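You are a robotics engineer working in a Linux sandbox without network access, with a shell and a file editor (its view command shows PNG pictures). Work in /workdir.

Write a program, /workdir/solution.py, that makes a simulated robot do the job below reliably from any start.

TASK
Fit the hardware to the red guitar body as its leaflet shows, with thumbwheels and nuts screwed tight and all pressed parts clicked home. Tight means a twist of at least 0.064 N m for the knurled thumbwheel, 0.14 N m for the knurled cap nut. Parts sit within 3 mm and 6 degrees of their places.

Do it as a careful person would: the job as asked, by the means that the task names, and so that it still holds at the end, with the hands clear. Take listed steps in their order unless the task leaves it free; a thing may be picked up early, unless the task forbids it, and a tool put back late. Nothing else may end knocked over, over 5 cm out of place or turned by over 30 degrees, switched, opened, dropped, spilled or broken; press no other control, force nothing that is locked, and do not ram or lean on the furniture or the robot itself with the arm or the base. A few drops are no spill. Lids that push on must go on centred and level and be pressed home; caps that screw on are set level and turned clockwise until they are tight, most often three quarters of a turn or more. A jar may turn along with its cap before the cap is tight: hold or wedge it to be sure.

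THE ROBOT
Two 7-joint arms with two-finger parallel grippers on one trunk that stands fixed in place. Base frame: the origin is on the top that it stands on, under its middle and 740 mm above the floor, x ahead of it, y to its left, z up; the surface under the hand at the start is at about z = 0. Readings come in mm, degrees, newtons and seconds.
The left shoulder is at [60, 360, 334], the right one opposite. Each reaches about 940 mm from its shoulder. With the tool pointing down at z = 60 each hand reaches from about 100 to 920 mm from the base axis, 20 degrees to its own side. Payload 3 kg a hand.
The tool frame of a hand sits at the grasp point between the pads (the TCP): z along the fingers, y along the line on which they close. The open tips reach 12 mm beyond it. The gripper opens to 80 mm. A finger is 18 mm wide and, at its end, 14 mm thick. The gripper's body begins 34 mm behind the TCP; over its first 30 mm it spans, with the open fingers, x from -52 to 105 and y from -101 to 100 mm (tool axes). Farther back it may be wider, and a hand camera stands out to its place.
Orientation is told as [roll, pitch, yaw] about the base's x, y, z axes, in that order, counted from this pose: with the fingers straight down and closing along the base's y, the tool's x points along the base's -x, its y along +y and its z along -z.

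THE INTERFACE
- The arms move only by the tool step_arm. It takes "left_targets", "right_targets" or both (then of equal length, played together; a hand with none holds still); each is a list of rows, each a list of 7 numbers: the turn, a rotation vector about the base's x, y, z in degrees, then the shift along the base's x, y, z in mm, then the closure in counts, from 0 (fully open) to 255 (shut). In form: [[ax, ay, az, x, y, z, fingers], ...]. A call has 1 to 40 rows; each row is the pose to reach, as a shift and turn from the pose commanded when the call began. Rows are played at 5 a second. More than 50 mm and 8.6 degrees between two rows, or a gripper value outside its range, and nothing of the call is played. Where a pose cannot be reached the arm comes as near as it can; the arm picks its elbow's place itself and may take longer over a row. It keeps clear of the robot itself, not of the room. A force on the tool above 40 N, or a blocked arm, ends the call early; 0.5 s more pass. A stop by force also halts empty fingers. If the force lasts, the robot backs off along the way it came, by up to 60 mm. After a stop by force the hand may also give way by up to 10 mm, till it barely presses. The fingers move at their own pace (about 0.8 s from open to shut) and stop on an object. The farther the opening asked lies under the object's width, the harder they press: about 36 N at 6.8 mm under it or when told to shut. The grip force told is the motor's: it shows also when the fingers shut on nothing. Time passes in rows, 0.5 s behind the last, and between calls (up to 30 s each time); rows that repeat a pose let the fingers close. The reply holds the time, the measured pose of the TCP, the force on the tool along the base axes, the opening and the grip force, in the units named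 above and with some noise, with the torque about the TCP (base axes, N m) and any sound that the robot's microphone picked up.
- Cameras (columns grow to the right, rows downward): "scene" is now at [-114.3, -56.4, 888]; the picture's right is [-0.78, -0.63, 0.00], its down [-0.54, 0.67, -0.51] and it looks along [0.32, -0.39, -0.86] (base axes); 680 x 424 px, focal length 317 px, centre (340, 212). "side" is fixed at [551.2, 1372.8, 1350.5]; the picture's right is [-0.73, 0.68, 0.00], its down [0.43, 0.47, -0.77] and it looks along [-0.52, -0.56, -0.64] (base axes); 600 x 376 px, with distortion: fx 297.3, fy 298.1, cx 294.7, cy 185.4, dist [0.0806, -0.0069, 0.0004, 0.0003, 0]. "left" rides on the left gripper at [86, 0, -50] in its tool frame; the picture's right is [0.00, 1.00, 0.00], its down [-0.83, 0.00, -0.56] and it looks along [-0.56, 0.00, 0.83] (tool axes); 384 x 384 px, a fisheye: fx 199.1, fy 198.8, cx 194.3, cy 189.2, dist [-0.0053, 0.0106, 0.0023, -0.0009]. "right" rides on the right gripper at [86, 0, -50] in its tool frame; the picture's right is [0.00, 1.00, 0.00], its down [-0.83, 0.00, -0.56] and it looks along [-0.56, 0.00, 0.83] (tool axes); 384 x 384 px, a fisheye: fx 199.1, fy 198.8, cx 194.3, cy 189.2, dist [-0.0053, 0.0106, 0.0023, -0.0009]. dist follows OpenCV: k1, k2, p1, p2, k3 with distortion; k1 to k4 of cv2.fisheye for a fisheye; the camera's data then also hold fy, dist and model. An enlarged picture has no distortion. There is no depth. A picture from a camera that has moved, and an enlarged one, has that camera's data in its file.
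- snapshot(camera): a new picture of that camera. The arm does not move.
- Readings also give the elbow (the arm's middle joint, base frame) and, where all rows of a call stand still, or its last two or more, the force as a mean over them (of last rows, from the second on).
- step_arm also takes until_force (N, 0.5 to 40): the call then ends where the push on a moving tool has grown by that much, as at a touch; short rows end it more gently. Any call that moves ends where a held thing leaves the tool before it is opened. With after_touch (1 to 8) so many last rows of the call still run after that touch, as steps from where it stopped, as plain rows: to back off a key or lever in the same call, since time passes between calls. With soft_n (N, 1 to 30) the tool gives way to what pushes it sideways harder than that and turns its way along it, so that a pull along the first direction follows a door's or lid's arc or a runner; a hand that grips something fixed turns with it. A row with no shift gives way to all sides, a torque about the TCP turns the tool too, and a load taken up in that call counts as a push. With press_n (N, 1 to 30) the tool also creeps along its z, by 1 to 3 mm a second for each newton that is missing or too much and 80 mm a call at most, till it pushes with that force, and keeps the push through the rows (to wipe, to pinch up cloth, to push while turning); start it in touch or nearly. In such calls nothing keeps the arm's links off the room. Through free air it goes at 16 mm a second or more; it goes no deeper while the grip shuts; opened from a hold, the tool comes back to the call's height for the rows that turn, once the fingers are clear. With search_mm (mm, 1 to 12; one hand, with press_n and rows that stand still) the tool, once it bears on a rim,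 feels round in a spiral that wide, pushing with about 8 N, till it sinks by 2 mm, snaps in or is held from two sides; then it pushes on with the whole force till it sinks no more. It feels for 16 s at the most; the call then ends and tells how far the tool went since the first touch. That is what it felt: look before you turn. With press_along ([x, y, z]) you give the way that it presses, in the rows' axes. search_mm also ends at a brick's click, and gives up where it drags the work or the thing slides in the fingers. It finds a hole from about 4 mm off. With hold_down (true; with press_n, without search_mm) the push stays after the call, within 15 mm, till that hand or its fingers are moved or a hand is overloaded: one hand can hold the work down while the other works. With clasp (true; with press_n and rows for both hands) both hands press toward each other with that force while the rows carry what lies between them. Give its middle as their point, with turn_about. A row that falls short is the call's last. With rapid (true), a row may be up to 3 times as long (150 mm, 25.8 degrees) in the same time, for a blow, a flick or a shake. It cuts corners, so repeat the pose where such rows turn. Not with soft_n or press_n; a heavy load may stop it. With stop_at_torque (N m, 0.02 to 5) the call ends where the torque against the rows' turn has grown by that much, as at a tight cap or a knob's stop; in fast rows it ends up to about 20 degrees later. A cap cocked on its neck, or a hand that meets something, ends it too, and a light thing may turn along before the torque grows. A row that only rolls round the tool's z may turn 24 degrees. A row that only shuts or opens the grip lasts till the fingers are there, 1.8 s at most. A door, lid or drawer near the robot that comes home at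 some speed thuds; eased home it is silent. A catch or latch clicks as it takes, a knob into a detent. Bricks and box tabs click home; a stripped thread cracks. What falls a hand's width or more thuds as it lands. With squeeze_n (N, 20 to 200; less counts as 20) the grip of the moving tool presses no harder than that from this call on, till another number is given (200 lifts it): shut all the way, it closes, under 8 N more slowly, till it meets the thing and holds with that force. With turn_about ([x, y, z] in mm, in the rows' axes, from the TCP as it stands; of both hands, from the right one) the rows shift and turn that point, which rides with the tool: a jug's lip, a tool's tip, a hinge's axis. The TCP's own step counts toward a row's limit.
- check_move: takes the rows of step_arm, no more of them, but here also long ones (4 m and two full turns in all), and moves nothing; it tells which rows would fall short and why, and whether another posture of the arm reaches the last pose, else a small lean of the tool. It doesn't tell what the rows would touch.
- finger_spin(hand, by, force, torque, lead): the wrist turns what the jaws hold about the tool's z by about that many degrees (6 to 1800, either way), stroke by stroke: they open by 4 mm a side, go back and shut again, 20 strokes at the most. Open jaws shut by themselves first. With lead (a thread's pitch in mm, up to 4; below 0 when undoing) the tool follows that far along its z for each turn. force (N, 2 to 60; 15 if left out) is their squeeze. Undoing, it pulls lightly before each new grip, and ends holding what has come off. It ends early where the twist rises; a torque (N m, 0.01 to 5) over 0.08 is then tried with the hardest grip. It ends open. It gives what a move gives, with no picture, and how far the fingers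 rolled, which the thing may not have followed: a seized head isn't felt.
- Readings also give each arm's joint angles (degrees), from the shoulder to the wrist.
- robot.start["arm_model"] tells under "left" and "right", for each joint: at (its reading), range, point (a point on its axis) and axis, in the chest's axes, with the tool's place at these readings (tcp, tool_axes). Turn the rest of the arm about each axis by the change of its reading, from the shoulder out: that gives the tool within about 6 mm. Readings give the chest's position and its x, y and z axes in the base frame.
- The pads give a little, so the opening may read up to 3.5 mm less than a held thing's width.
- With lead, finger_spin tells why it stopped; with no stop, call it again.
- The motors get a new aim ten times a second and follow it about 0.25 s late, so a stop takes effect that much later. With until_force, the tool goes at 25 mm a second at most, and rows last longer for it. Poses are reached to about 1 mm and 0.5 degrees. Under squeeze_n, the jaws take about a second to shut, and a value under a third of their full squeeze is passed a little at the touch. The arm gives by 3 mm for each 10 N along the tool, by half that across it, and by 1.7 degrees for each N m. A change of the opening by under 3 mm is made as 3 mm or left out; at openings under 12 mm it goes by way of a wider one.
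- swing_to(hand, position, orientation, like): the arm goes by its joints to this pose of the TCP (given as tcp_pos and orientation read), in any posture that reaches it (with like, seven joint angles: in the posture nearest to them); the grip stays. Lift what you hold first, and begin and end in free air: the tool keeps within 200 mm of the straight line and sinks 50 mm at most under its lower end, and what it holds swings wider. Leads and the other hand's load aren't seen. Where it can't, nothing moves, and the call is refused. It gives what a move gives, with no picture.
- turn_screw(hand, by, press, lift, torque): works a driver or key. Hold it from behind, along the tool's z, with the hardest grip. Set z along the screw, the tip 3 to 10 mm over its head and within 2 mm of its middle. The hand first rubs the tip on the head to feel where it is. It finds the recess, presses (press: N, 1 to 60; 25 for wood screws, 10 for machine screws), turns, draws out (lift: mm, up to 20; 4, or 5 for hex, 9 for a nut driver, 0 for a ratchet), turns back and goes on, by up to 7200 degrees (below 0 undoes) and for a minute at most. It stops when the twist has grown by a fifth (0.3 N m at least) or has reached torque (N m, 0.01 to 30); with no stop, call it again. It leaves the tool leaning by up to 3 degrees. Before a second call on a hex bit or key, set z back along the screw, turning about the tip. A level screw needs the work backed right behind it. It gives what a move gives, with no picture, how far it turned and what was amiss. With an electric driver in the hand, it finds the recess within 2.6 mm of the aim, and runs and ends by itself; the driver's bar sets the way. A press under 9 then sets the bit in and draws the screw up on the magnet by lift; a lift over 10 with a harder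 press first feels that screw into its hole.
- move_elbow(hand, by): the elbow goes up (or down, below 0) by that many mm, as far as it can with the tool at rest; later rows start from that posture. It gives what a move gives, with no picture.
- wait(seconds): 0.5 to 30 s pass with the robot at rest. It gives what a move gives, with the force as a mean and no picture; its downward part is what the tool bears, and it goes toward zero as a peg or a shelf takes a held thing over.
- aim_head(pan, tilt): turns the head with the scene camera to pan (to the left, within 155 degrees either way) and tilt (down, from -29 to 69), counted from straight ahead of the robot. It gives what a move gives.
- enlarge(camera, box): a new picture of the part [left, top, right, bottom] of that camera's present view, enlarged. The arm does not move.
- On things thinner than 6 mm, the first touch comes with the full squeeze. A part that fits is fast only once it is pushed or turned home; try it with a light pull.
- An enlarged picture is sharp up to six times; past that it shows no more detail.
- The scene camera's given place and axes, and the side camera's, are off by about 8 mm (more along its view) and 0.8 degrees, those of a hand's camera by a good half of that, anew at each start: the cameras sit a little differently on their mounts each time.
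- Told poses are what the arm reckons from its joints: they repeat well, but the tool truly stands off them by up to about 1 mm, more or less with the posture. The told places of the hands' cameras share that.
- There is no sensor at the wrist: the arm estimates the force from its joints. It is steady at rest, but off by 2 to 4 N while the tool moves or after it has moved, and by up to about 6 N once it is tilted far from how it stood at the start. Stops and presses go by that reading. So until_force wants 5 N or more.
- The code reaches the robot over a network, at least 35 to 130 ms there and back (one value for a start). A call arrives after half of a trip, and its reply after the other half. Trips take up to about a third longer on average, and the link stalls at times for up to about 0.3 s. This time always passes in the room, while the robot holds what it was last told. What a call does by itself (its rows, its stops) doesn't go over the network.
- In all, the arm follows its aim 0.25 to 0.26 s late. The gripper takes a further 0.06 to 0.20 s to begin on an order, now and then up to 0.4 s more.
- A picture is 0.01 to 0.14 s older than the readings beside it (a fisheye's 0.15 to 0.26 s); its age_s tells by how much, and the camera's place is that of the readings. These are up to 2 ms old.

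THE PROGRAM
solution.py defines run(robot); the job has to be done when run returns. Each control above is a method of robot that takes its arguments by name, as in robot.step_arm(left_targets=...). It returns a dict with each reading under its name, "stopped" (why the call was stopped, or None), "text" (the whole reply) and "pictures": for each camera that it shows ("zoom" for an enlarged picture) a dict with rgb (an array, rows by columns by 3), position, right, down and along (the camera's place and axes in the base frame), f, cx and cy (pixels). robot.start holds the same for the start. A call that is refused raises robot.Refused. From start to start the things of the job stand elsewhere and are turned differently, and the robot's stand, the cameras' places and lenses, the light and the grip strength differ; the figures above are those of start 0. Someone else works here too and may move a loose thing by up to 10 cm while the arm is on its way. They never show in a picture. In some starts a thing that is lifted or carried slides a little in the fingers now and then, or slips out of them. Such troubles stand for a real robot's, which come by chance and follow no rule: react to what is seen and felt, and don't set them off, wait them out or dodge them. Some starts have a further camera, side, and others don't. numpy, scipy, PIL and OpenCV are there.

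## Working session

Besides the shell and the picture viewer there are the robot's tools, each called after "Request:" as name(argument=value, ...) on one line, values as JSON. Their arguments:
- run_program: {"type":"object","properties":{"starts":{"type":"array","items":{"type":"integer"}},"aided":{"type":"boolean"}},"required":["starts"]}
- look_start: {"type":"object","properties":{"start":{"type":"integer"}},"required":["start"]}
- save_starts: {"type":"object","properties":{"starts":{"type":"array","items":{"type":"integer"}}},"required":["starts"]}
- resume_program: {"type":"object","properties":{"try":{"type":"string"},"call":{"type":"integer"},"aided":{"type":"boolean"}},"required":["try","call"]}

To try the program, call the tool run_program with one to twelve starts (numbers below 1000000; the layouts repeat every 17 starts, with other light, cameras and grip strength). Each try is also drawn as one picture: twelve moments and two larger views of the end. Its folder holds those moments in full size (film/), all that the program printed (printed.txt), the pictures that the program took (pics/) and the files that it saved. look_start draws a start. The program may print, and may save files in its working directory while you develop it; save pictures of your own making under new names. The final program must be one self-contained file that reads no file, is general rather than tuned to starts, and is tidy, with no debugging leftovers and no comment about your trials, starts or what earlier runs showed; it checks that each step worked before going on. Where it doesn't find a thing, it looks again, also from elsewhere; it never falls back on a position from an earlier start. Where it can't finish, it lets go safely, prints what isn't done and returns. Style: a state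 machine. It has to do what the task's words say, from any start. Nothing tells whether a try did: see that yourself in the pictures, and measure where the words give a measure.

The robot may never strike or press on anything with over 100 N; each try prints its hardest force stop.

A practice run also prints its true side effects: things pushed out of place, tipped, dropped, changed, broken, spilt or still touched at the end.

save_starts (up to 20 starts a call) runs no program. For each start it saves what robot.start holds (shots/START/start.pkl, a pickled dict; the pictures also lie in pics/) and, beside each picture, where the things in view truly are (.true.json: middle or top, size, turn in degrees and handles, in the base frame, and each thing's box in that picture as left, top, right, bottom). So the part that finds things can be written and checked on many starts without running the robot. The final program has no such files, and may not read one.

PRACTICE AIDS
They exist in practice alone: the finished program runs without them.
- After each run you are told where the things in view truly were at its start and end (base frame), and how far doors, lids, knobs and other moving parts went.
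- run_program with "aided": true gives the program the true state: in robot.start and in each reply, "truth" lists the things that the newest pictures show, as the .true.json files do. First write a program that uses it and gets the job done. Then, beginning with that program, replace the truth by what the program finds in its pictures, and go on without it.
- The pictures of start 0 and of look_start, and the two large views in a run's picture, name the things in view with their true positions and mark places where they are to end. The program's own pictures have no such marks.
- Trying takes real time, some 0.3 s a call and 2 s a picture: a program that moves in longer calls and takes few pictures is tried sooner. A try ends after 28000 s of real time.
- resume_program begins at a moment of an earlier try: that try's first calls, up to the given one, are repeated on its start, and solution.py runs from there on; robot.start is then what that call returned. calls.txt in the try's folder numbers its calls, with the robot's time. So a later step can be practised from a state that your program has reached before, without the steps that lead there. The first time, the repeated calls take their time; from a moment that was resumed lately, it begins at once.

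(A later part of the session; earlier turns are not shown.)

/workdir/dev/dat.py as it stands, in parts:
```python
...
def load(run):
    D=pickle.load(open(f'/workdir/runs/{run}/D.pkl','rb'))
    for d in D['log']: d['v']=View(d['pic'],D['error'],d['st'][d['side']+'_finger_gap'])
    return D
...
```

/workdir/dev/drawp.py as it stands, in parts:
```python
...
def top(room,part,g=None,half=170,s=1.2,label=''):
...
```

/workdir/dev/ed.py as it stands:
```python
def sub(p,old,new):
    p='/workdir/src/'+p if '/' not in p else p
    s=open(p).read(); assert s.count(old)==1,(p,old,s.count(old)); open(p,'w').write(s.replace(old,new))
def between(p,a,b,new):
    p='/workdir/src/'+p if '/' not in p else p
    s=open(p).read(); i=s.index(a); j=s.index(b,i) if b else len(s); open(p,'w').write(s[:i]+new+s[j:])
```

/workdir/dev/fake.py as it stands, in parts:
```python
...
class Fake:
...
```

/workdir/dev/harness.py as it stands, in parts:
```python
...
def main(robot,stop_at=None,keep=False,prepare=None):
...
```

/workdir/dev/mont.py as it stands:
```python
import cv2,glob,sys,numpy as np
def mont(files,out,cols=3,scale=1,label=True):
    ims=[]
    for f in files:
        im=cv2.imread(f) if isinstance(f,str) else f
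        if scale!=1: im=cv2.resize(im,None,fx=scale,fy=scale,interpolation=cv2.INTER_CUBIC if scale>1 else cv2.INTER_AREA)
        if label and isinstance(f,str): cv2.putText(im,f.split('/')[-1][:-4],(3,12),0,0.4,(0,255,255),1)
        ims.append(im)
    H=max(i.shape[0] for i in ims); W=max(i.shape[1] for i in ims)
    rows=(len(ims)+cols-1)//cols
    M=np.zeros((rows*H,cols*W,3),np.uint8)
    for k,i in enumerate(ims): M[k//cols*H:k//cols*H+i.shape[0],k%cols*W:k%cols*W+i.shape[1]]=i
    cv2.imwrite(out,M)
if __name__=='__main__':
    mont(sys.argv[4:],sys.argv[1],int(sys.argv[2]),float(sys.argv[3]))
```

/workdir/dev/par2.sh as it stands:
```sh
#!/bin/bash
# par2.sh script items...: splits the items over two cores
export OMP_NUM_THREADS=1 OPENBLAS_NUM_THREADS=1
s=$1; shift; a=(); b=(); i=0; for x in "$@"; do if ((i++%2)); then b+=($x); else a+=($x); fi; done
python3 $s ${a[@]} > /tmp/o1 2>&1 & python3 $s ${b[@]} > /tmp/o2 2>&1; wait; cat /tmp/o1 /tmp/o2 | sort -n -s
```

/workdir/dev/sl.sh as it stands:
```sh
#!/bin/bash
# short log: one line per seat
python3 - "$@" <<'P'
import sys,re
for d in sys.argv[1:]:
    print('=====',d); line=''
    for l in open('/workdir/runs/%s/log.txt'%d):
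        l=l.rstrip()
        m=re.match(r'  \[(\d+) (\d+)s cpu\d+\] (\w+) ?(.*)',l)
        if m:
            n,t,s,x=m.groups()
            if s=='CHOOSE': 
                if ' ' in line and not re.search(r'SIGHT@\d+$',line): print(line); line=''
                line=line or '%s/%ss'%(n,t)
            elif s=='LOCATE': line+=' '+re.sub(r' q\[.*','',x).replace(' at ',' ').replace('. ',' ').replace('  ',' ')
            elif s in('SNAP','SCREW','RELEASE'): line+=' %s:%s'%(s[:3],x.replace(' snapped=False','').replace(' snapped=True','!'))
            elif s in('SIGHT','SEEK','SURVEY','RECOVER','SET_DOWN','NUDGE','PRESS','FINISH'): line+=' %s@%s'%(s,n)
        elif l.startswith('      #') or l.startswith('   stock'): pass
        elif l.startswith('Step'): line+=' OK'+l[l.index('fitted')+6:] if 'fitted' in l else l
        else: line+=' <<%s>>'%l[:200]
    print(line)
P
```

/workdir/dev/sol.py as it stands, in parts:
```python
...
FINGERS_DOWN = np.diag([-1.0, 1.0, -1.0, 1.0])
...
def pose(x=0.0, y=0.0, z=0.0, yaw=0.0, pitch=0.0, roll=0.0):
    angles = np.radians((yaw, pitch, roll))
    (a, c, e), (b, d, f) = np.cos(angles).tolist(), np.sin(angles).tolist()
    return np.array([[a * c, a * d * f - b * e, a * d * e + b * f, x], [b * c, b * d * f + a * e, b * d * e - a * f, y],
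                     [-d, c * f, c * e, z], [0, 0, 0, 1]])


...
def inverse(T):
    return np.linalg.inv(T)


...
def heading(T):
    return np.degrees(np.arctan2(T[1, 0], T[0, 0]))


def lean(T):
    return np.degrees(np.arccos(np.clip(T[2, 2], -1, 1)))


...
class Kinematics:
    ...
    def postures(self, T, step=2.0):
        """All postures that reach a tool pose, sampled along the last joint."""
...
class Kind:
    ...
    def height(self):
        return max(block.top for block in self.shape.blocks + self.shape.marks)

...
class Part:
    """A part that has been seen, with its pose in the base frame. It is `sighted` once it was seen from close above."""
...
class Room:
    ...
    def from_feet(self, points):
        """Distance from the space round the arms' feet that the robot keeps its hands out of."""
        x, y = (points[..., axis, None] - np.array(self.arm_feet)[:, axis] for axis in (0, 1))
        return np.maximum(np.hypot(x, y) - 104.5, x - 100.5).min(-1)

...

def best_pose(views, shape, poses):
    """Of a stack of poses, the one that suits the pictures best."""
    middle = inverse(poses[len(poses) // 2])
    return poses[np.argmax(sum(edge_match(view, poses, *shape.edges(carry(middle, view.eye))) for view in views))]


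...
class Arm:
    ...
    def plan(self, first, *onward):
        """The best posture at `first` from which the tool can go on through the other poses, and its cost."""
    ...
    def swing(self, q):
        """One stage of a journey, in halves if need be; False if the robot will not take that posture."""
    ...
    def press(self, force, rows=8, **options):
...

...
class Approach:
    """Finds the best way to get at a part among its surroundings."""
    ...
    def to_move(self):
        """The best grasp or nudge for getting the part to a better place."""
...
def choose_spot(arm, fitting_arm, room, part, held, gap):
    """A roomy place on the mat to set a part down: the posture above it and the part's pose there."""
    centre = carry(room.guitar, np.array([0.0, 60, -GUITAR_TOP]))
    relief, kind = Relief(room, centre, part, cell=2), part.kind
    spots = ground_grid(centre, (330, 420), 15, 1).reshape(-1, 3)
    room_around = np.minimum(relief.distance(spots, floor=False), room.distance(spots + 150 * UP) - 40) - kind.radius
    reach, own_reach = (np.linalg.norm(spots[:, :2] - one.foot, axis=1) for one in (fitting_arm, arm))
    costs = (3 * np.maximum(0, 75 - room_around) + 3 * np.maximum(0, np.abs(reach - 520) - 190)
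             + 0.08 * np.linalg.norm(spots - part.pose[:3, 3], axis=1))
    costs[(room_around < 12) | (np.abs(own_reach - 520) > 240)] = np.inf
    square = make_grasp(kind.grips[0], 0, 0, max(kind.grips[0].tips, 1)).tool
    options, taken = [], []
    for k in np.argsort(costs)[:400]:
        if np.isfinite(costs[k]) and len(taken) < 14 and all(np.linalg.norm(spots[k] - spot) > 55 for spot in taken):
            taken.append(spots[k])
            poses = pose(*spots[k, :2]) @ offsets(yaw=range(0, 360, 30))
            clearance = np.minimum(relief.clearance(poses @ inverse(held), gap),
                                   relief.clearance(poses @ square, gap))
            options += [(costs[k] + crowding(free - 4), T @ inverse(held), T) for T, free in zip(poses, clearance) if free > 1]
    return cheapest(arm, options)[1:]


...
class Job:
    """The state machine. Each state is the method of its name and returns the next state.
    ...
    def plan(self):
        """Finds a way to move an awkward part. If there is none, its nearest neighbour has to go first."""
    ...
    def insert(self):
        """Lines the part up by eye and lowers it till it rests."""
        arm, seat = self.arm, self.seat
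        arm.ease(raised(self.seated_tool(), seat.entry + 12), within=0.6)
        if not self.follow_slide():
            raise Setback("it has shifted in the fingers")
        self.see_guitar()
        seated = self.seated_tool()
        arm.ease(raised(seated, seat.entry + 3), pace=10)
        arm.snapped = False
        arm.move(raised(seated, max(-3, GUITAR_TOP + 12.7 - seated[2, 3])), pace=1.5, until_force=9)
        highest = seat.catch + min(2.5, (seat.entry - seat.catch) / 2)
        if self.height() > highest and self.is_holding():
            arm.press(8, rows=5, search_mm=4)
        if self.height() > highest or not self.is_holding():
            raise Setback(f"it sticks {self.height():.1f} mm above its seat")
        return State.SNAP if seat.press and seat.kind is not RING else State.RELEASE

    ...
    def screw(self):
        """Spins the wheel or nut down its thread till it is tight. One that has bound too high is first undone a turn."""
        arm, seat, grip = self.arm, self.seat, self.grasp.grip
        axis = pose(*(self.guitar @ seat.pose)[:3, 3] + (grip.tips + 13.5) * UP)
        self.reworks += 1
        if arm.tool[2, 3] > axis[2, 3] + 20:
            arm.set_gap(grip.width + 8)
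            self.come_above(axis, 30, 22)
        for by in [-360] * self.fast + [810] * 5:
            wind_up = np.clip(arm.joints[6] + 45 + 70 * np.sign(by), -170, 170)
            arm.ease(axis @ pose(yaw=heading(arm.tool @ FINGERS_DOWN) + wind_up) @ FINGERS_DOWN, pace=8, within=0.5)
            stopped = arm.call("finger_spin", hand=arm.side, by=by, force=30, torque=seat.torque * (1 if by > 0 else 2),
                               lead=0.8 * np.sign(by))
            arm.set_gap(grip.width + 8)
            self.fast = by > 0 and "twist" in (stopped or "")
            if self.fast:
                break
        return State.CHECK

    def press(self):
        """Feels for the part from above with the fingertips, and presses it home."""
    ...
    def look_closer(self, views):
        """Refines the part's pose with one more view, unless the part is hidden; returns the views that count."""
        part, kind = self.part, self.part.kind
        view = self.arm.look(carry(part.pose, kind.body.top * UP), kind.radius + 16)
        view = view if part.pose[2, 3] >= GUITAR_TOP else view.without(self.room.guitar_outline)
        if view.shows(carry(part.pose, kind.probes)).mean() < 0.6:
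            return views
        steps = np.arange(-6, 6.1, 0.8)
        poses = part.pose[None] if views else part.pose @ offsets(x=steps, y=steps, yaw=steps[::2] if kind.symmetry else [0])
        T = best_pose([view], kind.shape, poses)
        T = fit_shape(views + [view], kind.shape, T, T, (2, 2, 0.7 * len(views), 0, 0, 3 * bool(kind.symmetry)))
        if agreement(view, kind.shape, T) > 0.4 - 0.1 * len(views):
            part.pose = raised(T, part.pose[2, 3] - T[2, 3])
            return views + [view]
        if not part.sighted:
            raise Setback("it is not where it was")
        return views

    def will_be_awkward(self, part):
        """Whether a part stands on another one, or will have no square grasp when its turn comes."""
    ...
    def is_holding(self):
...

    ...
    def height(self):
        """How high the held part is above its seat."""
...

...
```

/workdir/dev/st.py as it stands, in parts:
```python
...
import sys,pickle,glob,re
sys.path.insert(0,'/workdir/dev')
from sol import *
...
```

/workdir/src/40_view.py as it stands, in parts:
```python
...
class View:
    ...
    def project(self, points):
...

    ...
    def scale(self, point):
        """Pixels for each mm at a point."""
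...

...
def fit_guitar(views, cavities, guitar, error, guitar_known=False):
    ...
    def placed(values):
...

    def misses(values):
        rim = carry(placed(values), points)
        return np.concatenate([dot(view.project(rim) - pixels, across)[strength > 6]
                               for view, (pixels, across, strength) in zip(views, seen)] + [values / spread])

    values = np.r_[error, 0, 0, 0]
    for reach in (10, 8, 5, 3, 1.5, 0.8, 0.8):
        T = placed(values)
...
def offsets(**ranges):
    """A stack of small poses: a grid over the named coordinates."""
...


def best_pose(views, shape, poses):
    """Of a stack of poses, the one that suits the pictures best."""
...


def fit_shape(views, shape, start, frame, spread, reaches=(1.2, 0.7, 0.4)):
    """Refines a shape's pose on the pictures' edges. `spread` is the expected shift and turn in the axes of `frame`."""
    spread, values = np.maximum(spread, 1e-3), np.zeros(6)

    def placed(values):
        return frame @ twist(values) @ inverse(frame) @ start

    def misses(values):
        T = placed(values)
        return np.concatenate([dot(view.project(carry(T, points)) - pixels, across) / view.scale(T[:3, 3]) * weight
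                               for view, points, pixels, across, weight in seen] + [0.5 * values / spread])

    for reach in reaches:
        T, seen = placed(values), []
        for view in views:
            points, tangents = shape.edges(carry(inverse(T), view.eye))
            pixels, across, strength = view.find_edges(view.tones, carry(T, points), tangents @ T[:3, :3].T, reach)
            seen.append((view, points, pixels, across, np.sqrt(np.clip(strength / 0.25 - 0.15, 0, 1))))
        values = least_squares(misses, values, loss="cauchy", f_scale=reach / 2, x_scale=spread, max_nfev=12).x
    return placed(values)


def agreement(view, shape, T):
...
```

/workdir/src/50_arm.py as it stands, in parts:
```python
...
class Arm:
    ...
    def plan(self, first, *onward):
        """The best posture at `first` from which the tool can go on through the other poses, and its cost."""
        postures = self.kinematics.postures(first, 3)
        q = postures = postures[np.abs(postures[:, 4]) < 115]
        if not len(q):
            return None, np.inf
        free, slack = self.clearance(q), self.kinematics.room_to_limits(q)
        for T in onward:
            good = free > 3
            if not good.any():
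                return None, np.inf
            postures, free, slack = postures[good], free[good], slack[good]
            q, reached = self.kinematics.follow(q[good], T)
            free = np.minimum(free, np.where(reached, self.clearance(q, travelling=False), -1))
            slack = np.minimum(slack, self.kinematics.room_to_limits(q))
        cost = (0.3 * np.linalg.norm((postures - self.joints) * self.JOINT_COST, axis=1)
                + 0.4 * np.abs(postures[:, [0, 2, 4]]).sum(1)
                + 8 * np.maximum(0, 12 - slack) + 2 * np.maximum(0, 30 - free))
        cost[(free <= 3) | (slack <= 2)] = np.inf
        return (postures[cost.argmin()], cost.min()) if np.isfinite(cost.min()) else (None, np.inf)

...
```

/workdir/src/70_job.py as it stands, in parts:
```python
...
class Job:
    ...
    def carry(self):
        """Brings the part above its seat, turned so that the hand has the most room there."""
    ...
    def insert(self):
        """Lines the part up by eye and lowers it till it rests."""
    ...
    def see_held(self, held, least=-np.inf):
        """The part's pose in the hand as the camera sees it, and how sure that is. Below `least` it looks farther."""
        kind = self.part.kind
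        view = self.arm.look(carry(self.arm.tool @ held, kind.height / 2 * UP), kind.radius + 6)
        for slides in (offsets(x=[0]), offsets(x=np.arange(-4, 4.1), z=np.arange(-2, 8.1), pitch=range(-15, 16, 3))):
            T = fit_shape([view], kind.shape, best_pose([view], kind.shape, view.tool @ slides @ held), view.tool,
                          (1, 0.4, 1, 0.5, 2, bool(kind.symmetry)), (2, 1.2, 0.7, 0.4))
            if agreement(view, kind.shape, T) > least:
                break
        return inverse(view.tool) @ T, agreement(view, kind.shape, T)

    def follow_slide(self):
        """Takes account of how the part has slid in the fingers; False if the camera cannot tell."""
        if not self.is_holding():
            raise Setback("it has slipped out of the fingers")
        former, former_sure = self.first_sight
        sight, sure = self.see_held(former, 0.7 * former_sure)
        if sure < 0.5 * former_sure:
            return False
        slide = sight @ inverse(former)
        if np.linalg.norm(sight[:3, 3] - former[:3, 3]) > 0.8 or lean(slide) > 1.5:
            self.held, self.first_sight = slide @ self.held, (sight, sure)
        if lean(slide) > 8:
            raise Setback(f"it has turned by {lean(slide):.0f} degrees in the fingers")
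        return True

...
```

```bash
cd /workdir; cat > /tmp/e.py <<'E'
import sys; sys.path.insert(0,'/workdir/dev')
from ed import *
# 1 flipped wrist
sub('50_arm.py','''        q = postures = postures[np.abs(postures[:, 4]) < 115]
''','''        cramped = np.linalg.norm((first, *onward)[-1][:2, 3] - self.foot) < 215    # no room there to turn the wrist over
        q = postures = postures[np.abs(postures[:, 4]) < (115 if cramped else 150)]
''')
sub('50_arm.py','''                + 8 * np.maximum(0, 12 - slack) + 2 * np.maximum(0, 30 - free))''',
'''                + np.interp(slack, (2, 6, 12), (130, 40, 0)) + 2 * np.maximum(0, 30 - free))''')
# 2 prior
between('40_view.py','''    def misses(values):
        T = placed(values)
        return np.concatenate([dot(view.project(carry(T, points))''','''    for reach in reaches:''','''    def misses(values):
        T = placed(values)
        off = np.concatenate([dot(view.project(carry(T, points)) - pixels, across) / view.scale(T[:3, 3]) * weight
                              for view, points, pixels, across, weight in seen])
        return np.r_[np.sign(off) * reach / 2 * np.sqrt(np.log1p((2 * off / reach) ** 2)), 0.8 * values / spread]

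''')
sub('40_view.py','''least_squares(misses, values, loss="cauchy", f_scale=reach / 2, x_scale=spread, max_nfev=12).x''','''least_squares(misses, values, x_scale=spread, max_nfev=12).x''')
between('70_job.py','''        for slides in (offsets(x=[0])''','''            if agreement(view, kind.shape, T) > least''','''        pads = pose(*carry(view.tool, 6 * UP), yaw=heading(view.tool @ pose(yaw=90)) - 90)
        for slides in (offsets(x=[0]), offsets(x=np.arange(-3, 3.1), z=np.arange(-7, 1.1), pitch=range(-45, 46, 3))):
            T = best_pose([view], kind.shape, pads @ slides @ inverse(pads) @ view.tool @ held)
            T = fit_shape([view], kind.shape, T, pads, (0.5, 0.3, 1.5, 0.5, 4, bool(kind.symmetry)), (2, 1.2, 0.7, 0.4))
''')
sub('70_job.py','if sure < 0.5 * former_sure:','if sure < max(0.25, 0.5 * former_sure):')
E
python3 /tmp/e.py; cat dev/slides.py | head -40; grep -h "see_held" runs/033_start4*/log.txt | awk '{print $NF}' | sort -n | awk '{a[NR]=$1} END{for(i=1;i<=NR;i+=8) printf "%s ",a[i]}'
```

```text
import sys,re,glob
for d in sys.argv[1:]:
    kind='';first=None;out=[];n=0
    for l in open('/workdir/runs/%s/log.txt'%d):
        m=re.search(r'LOCATE (.*?) at .* tilt(\d+)',l)
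        if m: kind=m.group(1); tilt=m.group(2); first=None
        m=re.search(r'#(\d+) see_held d \[(.*)\] (\S+)',l)
        if m:
            v=[float(x) for x in m.group(2).split()]
            if first is None: first=float(m.group(3))
            else:
                n+=1
                if max(abs(v[0]),abs(v[2]))>0.6 or abs(v[4])>2.5: out.append('  #%s %s t%s x%.1f z%.1f p%.1f (%.2f>%s)'%(m.group(1),kind,tilt,v[0],v[2],v[4],first,m.group(3)))
    print(d,n); print('\n'.join(out))
-0.07 0.11 0.47 0.55 0.59 0.61 0.63 0.66 0.69 0.71 0.75 0.76 0.79 0.81 0.82 0.84 0.86 0.88 0.90 0.93 0.96 0.98 0.99 1.01 1.03 1.06 1.08 1.10 1.11 1.12 1.14 1.16 1.19 1.20 
```

```bash
cd /workdir; cat > /tmp/e.py <<'E'
import sys; sys.path.insert(0,'/workdir/dev')
from ed import *
sub('70_job.py','''        if self.height() > highest and self.is_holding():
            arm.press(8, rows=5, search_mm=4)
        if self.height() > highest or not self.is_holding():
''','''        if self.height() > highest and self.is_holding() and not arm.snapped:
            arm.press(8, rows=5, search_mm=4)
        if not arm.snapped and (self.height() > highest or not self.is_holding()):
''')
sub('70_job.py','''        steps = np.arange(-6, 6.1, 0.8)
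        poses = part.pose[None] if views else part.pose @ offsets(x=steps, y=steps, yaw=steps[::2] if kind.symmetry else [0])
        T = best_pose([view], kind.shape, poses)
''','''        T = part.pose if views else best_pose([view], kind.shape, part.pose @ surroundings(bool(kind.symmetry)))
''')
sub('40_view.py','''def best_pose(views''','''@cache
def surroundings(turning):
    """The poses that a thing may have come to by a small mishap."""
    steps = np.arange(-14, 14.1)
    return offsets(x=steps, y=steps, yaw=np.arange(-10, 10.1, 2) if turning else [0])


def best_pose(views''')
sub('60_grasp.py','''    costs[(room_around < 12) | (np.abs(own_reach - 520) > 240)] = np.inf
''','''    costs += 3 * np.maximum(0, 110 - spots[:, 0]) + 3 * np.maximum(0, 200 - room.from_feet(spots))
    costs[(room_around < 12) | (np.abs(own_reach - 520) > 240)] = np.inf
''')
E
python3 /tmp/e.py; python3 dev/build.py; cat > dev/t20.py <<'E'
# the chores of whole layouts
import sys,time; sys.path.insert(0,"/workdir/dev")
from dat import *
from fake import *
from drawp import top
import sol
cv2.setNumThreads(1); np.set_printoptions(precision=0,suppress=True)
def load_job(n):
    raw=pickle.load(open('dev/rooms/%d.raw'%n,'rb')); r=Fake(n); job=Job(r); room=job.room; K={k.name:k for k in vars(sol).values() if isinstance(k,Kind)}
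    room.guitar=raw['G']; room.clutter=raw['clutter']; room.parts=[Part(K[k],T,s) for k,T,s in raw['parts']]
    for A in job.arms: A.rest=np.array(A.PARKED[A.side],float); A.swing(A.rest)
    R=job.right; R.swing(R.plan(room.guitar@pose(30,-60,100)@FINGERS_DOWN)[0])
    for p in room.parts: p.pose[2,3]=p.kind.rest
    return job
def describe(p,g):
    nm=p.kind.name.split()[-1]; xy='(%d,%d)'%tuple(p.pose[:2,3])
    if not np.isfinite(g.cost): return 'NONE %s %s'%(nm,xy)
    return '%s%s %s%s c%d t%d'%(nm,xy,g.arm.side[0],('-drag%d' if g.drag else '-push%d')%np.linalg.norm(g.push) if g.push is not None else '',g.cost,180-lean(g.tool))
if __name__=='__main__':
  for n in map(int,sys.argv[1:]):
    job=load_job(n); room=job.room; t0=time.time(); out=[]; k=0
    chores=[part for kind in job.wanted for part in room.loose if part.kind is kind and job.will_be_awkward(part)]
    for p in chores:
        g=Approach(job.arms,room,p,job.random).to_move(); d=describe(p,g); out.append(d)
        if g.cost>450 or g.push is not None: cv2.imwrite('pics/hard_%02d_%d.png'%(n,k),top(room,p,g if np.isfinite(g.cost) else None,label='%d %s'%(n,d))); k+=1
        room.parts.remove(p)
    print(n,'%.0fs'%(time.time()-t0),'; '.join(out),flush=True)
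E
rm -f pics/hard_*; time dev/par2.sh dev/t20.py $(seq 0 16)
```

```text
0 12s thumbwheel(591,-739) r c92 t4; bridge(193,-526) r c295 t8; nut(421,-277) r c37 t1; battery(187,-374) l c371 t9; pickup(213,-176) r c112 t25; pickup(142,-46) r c166 t24
1 8s tailpiece(158,-586) r c173 t5; battery(281,-281) r c174 t25; pickup(673,-175) r c235 t14; jack(661,-736) r c231 t20
2 40s tailpiece(304,-389) l c211 t5; NONE bridge (116,-473); nut(403,369) r c77 t6; pickup(144,-93) r c158 t25; switch(115,-247) l c255 t29; jack(257,-443) r c148 t26; knob(222,-302) l c189 t0; knob(506,-305) r-drag49 c499 t22
3 27s thumbwheel(500,-566) r-push19 c895 t18; nut(436,-181) r c88 t5; battery(182,-397) l c606 t12; pickup(200,-204) r c156 t25; knob(342,-807) r c98 t12
4 26s thumbwheel(64,-588) r c190 t16; pickup(147,-232) l c207 t14; pickup(42,-221) l c246 t17; switch(108,-517) r c231 t39; knob(454,-406) r-drag10 c638 t14
5 18s thumbwheel(210,-315) l c290 t2; bridge(213,-432) r c309 t34; nut(555,-15) r c75 t7; NONE nut (519,-260); knob(255,-476) r c160 t37
6 33s tailpiece(669,-637) r c188 t14; bridge(236,-522) r c252 t36; NONE nut (502,-262); nut(405,-102) l c891 t40; pickup(106,-113) r c217 t39; pickup(159,-238) l c209 t14; panel(79,-590) r c206 t14; knob(655,-528) r c182 t14
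7 27s thumbwheel(656,-645) r c188 t2; bridge(197,-421) l-drag31 c681 t5; nut(508,-165) r c61 t9; pickup(165,-207) r c217 t34; pickguard(522,-43) r c74 t0; switch(677,-761) r c172 t18; knob(327,-583) r c43 t4; knob(462,-574) r c148 t0
8 15s tailpiece(194,-226) l c275 t3; switch(524,-265) r c25 t9; jack(660,-666) r c119 t18; knob(142,-457) r c380 t50; knob(242,-470) r c194 t36; knob(503,-476) r c176 t29; knob(673,-535) r c288 t26
9 17s thumbwheel(656,-629) r c248 t14; thumbwheel(230,-309) l c203 t2; bridge(277,-631) r c101 t0; nut(507,-183) r c160 t6; nut(287,-199) r c104 t28; pickup(97,-105) l c209 t4; knob(146,-541) r c144 t33; knob(540,-637) r c67 t9; knob(510,-587) r c49 t8
10 40s tailpiece(209,-244) l c284 t6; thumbwheel(122,-550) r c248 t24; thumbwheel(494,-704) r c127 t13; bridge(188,-395) r-drag29 c742 t23; nut(577,160) r c113 t16; battery(424,-85) r c169 t2; pickup(110,190) r c166 t16; knob(250,-473) r c170 t33; knob(579,-534) r c61 t9; knob(516,-462) r c389 t5
11 38s tailpiece(99,-186) l c248 t9; thumbwheel(676,-354) r c361 t38; thumbwheel(205,-252) l c177 t0; bridge(186,-92) r c155 t16; nut(585,346) l c183 t0; pickup(156,251) r c108 t13; pickup(414,358) r c67 t4; panel(311,-402) r c90 t14; knob(230,-482) r c312 t40; knob(512,-49) r-drag17 c572 t16; knob(525,-260) r c390 t9
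12 23s thumbwheel(286,-404) r c175 t26; bridge(145,-236) l c214 t8; nut(503,137) r c68 t5; nut(398,114) r c196 t1; battery(63,231) r c190 t18; switch(206,-336) r c221 t44; knob(581,-322) r c63 t11; knob(515,63) r c315 t11; knob(327,-280) l c195 t0
13 38s thumbwheel(210,-453) l-push23 c734 t1; bridge(141,-544) r c209 t36; nut(433,-289) r c728 t11; pickup(225,-176) r c119 t24; knob(613,-730) r c120 t13
14 35s tailpiece(116,-577) r c146 t25; thumbwheel(678,-628) r-push46 c709 t31; bridge(157,-463) r c341 t48; pickup(165,-236) l c186 t14; knob(666,-783) r c168 t2; knob(522,-381) r-drag31 c503 t16
15 32s tailpiece(59,-584) r c249 t33; thumbwheel(401,-812) r c157 t21; nut(503,-177) r c78 t5; battery(192,-323) l c240 t10; pickup(163,-194) r c181 t34; knob(663,-804) r c185 t7; knob(268,-569) r c101 t18; knob(500,-562) r-drag66 c430 t9
16 13s thumbwheel(315,-915) r c176 t23; bridge(125,-588) r c249 t30; battery(230,-262) r c159 t37; pickup(208,-409) l c296 t1; pickup(125,-88) r c188 t35; knob(401,-687) r c152 t3
real	3m58.043s
user	7m7.523s
sys	0m10.692s
```

```bash
cd /workdir; cat > solution.py <<'E'
import sys; sys.path.insert(0,'/workdir/dev')
from harness import *
def prep(job):
    job.seats=[job.seats[k] for k in (0,2,5)]
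def run(robot): main(robot,prepare=prep)
E
ls pics/hard_*; python3 dev/mont.py pics/m.png 4 0.85 pics/hard_*.png
```

```text
pics/hard_02_0.png
pics/hard_02_1.png
pics/hard_03_0.png
pics/hard_03_1.png
pics/hard_04_0.png
pics/hard_05_0.png
pics/hard_06_0.png
pics/hard_06_1.png
pics/hard_07_0.png
pics/hard_10_0.png
pics/hard_11_0.png
pics/hard_13_0.png
pics/hard_13_1.png
pics/hard_14_0.png
pics/hard_14_1.png
pics/hard_15_0.png
```

Request:
run_program(starts=[25,49])

```text
start 25: the program ran to its end; ended at 897 s after 623 calls; force stops 0; side effects: none; picture: runs/034_start25/film.png
truly, at the start (base frame, mm): gold pickup middle [233.0, 151.0, 10.0], turned 17.0 degrees; black pickup middle [143.0, 86.0, 10.0], turned -49.0 degrees; preamp battery middle [183.0, -48.0, 9.0], turned 81.0 degrees; guitar bridge middle [360.0, -530.0, 8.0], turned -175.0 degrees; gold tailpiece middle [194.0, -227.0, 7.0], turned -123.0 degrees; cream pickup ring middle [401.0, 97.0, 18.0], turned -121.0 degrees; cream pickup ring middle [357.0, 25.0, 18.0], turned -121.0 degrees; white pickguard middle [462.0, 13.0, 16.0], turned -121.0 degrees; four-pot control panel middle [203.0, -631.0, 15.0], turned 52.0 degrees; black control knob middle [142.0, -458.0, 9.0], turned -11.0 degrees; black control knob middle [504.0, -477.0, 9.0], turned -42.0 degrees; black control knob middle [242.0, -471.0, 9.0], turned -40.0 degrees; black control knob middle [674.0, -535.0, 9.0], turned -49.0 degrees; toggle switch middle [524.0, -266.0, 19.0], turned 132.0 degrees; orange switch cap middle [422.0, -608.0, 31.0], turned -90.0 degrees; gold output jack middle [661.0, -666.0, 13.0], turned -95.0 degrees
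truly, at the end (base frame, mm): gold pickup middle [233.0, 151.0, 10.0], turned 17.0 degrees; black pickup middle [143.0, 86.0, 10.0], turned -49.0 degrees; preamp battery middle [182.0, -48.0, 9.0], turned 81.0 degrees; guitar bridge middle [360.0, -530.0, 8.0], turned -175.0 degrees; gold tailpiece middle [227.0, -38.0, 10.0], turned -145.0 degrees; cream pickup ring middle [401.0, 97.0, 18.0], turned -121.0 degrees; cream pickup ring middle [357.0, 25.0, 18.0], turned -121.0 degrees; white pickguard middle [462.0, 13.0, 16.0], turned -121.0 degrees; four-pot control panel middle [203.0, -631.0, 15.0], turned 52.0 degrees; black control knob middle [504.0, -477.0, 9.0], turned -42.0 degrees; black control knob middle [242.0, -471.0, 9.0], turned -40.0 degrees; black control knob middle [674.0, -535.0, 9.0], turned -49.0 degrees; toggle switch middle [524.0, -266.0, 19.0], turned 132.0 degrees; orange switch cap middle [422.0, -608.0, 31.0], turned -90.0 degrees; gold output jack middle [661.0, -666.0, 13.0], turned -95.0 degrees; knurled thumbwheel middle [621.0, -612.0, 4.0], turned 53.0 degrees
done 0/20, setbacks 2, 897 s, real 827, cpu 73

start 49: the program ran to its end; ended at 841 s after 439 calls; force stops 10, the hardest at 62 N; side effects: none; picture: runs/034_start49/film.png
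truly, at the start (base frame, mm): gold pickup middle [221.0, 4.0, 10.0], turned -28.0 degrees; black pickup middle [165.0, -194.0, 10.0], turned -134.0 degrees; preamp battery middle [194.0, -324.0, 9.0], turned 125.0 degrees; guitar bridge middle [555.0, -659.0, 8.0], turned 0.0 degrees; gold tailpiece middle [61.0, -586.0, 7.0], turned -81.0 degrees; cream pickup ring middle [387.0, 1.0, 18.0], turned -72.0 degrees; cream pickup ring middle [412.0, -79.0, 18.0], turned -72.0 degrees; white pickguard middle [490.0, -8.0, 16.0], turned -72.0 degrees; four-pot control panel middle [320.0, -760.0, 15.0], turned 0.0 degrees; black control knob middle [665.0, -804.0, 9.0], turned -87.0 degrees; black control knob middle [270.0, -570.0, 9.0], turned -73.0 degrees; black control knob middle [502.0, -563.0, 9.0], turned -22.0 degrees; black control knob middle [627.0, -686.0, 9.0], turned 48.0 degrees; toggle switch middle [370.0, -644.0, 19.0], turned -22.0 degrees; gold output jack middle [694.0, -738.0, 13.0], turned -94.0 degrees; knurled thumbwheel middle [540.0, -745.0, 4.0], turned -11.0 degrees
truly, at the end (base frame, mm): gold pickup middle [221.0, 4.0, 10.0], turned -28.0 degrees; black pickup middle [165.0, -194.0, 10.0], turned -134.0 degrees; preamp battery middle [194.0, -324.0, 9.0], turned 125.0 degrees; guitar bridge middle [555.0, -659.0, 8.0], turned 0.0 degrees; gold tailpiece middle [380.0, -486.0, 57.0], turned 90.0 degrees; cream pickup ring middle [387.0, 1.0, 18.0], turned -72.0 degrees; cream pickup ring middle [412.0, -79.0, 18.0], turned -72.0 degrees; white pickguard middle [490.0, -8.0, 16.0], turned -72.0 degrees; four-pot control panel middle [320.0, -760.0, 15.0], turned 0.0 degrees; black control knob middle [665.0, -804.0, 9.0], turned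 -87.0 degrees; black control knob middle [502.0, -563.0, 9.0], turned -22.0 degrees; black control knob middle [627.0, -686.0, 9.0], turned 48.0 degrees; toggle switch middle [370.0, -644.0, 19.0], turned -22.0 degrees; orange switch cap middle [457.0, -755.0, 31.0], turned -90.0 degrees; gold output jack middle [694.0, -738.0, 13.0], turned -94.0 degrees; knurled thumbwheel middle [540.0, -745.0, 4.0], turned -11.0 degrees
done 3/20, setbacks 0, 841 s, real 788, cpu 15
```

```bash
cd /workdir; dev/sl.sh 034_start25 034_start49 | cut -c1-400; grep -h "finger_spin" runs/034_start49/tap.txt | sed 's/force=30 //; s/finger_spin//' | cut -c1-230
```

```text
===== 034_start25
 SURVEY@31
114/152s SIGHT@114 tailpiece [ 194 -227  0.] left c281 relay tilt5 SET_DOWN@168
176/244s tailpiece [200 -41  0.] right c133 square tilt0 <<PICK (tailpiece): the hand did not get down to it>> RECOVER@198 SEEK@200
213/292s tailpiece [229 -36  0.] right c64 square tilt0 <<PICK (tailpiece): the hand did not get down to it>> RECOVER@225 SEEK@227 SURVEY@243
343/480s <<The tailpiece has not been found.>> SURVEY@343
428/604s <<The tailpiece has not been found.>> SURVEY@428
511/721s <<The tailpiece has not been found.>> SURVEY@511
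612/878s <<The tailpiece has not been found.>> FINISH@612 <<Not done: tailpiece, thumbwheel, cap nut>>
===== 034_start49
 SURVEY@30
108/137s SIGHT@108 tailpiece [ 61 -585  0.] right c249 relay tilt33 SET_DOWN@135
145/193s SIGHT@145 thumbwheel [ 403 -812  0.] right c177 relay tilt21 SET_DOWN@173
181/240s tailpiece [ 125 -682  0.] right c117 square tilt0 REL:h0.2 OK (+0.2 mm, 0.96).
227/291s thumbwheel [ 575 -712  0.] right c55 square tilt0 REL:h3.0 SCR: OK (+0.3 mm, 0.91).
311/548s cap nut [589 -66  0.] right c38 square tilt0 REL:h6.9 SCR: <<The cap nut is not home yet (+4.4 mm, 0.70).>> SCR: OK (+0.0 mm, 0.66).
432/836s FINISH@432 <<All the hardware is fitted.>>
280 370s  by=810 torque=0.1 lead=0.8 -> [343.3, -440.8, 69.0] F[-6.2, 1.3, 14.0] gap19.9 q[-88, 1, 68, 173, -16, 7, -164] stopped: the force on the tool passed its limit at 52 N (the readings are from after the stop)
285 381s  by=810 torque=0.1 lead=0.8 -> [344.4, -440.0, 69.2] F[-4.4, 3.7, 11.7] gap18.7 q[-67, 1, 50, 173, -6, 7, -53] stopped: the force on the tool passed its limit at 50 N (the readings are from after the stop)
294 463s  by=810 torque=0.1 lead=0.8 -> [343.2, -441.9, 73.6] F[-0.1, 1.2, 1.0] gap32.4 q[-46, -1, 31, 174, 3, 7, -112] fingers rolled: 392.0 / strokes: 10
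299 519s  by=810 torque=0.1 lead=0.8 -> [342.9, -440.5, 66.7] F[0.6, -0.6, -1.5] gap30.8 q[-3, 1, -11, 174, 8, 4, -28] fingers rolled: 810.0 / strokes: 6
304 542s  by=810 torque=0.1 lead=0.8 -> [343.5, -440.8, 67.2] F[0.8, 0.5, 0.8] gap29.6 q[-3, 1, -13, 174, -2, 6, 24] fingers rolled: 175.0 / strokes: 3 / stopped: the twist at the wrist rose to the torque asked for
350 612s  by=810 torque=0.2 lead=0.8 -> [339.3, -486.5, 80.2] F[0.6, -1.0, 0.5] gap16.4 q[-104, -18, 96, 167, 59, 20, 70] stopped: the force on the tool passed its limit at 45 N (the readings are from after the stop)
359 628s  by=810 torque=0.2 lead=0.8 -> [340.1, -486.7, 80.2] F[-0.2, -1.1, -1.4] gap16.4 q[-83, -3, 63, 172, 15, 10, -48] stopped: the force on the tool passed its limit at 40 N (the readings are from after the stop)
366 642s  by=810 torque=0.2 lead=0.8 -> [339.4, -486.7, 79.6] F[-1.2, -1.8, -5.2] gap17.2 q[-84, -3, 64, 172, 15, 10, 72] stopped: the force on the tool passed its limit at 40 N (the readings are from after the stop)
373 662s  by=810 torque=0.2 lead=0.8 -> [338.5, -486.8, 79.3] F[4.9, 0.3, 0.0] gap16.4 q[-96, -4, 78, 171, 22, 10, 120] stopped: the force on the tool passed its limit at 40 N (the readings are from after the stop)
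380 677s  by=810 torque=0.2 lead=0.8 -> [339.3, -486.7, 79.4] F[6.1, -2.4, -3.1] gap16.4 q[-77, -2, 56, 172, 12, 9, -24] stopped: the force on the tool passed its limit at 46 N (the readings are from after the stop)
401 745s  by=810 torque=0.2 lead=0.8 -> [339.9, -486.6, 76.5] F[1.6, 1.6, 0.5] gap16.4 q[-98, -2, 77, 171, 11, 10, -41] stopped: the force on the tool passed its limit at 45 N (the readings are from after the stop)
406 758s  by=810 torque=0.2 lead=0.8 -> [339.4, -487.4, 76.6] F[1.4, 3.5, 11.7] gap16.4 q[-98, -2, 77, 172, 10, 9, 51] stopped: the force on the tool passed its limit at 62 N (the readings are from after the stop)
415 779s  by=810 torque=0.2 lead=0.8 -> [339.5, -486.2, 81.9] F[-2.1, 0.4, -0.5] gap16.4 q[-86, -4, 69, 171, 22, 11, 76] stopped: the force on the tool passed its limit at 42 N (the readings are from after the stop)
425 830s  by=810 torque=0.2 lead=0.8 -> [339.4, -486.5, 79.2] F[-0.4, -1.2, -0.1] gap27.3 q[-37, -1, 14, 172, 3, 9, -73] fingers rolled: 406.0 / strokes: 5 / stopped: the twist at the wrist rose to the torque asked for
```

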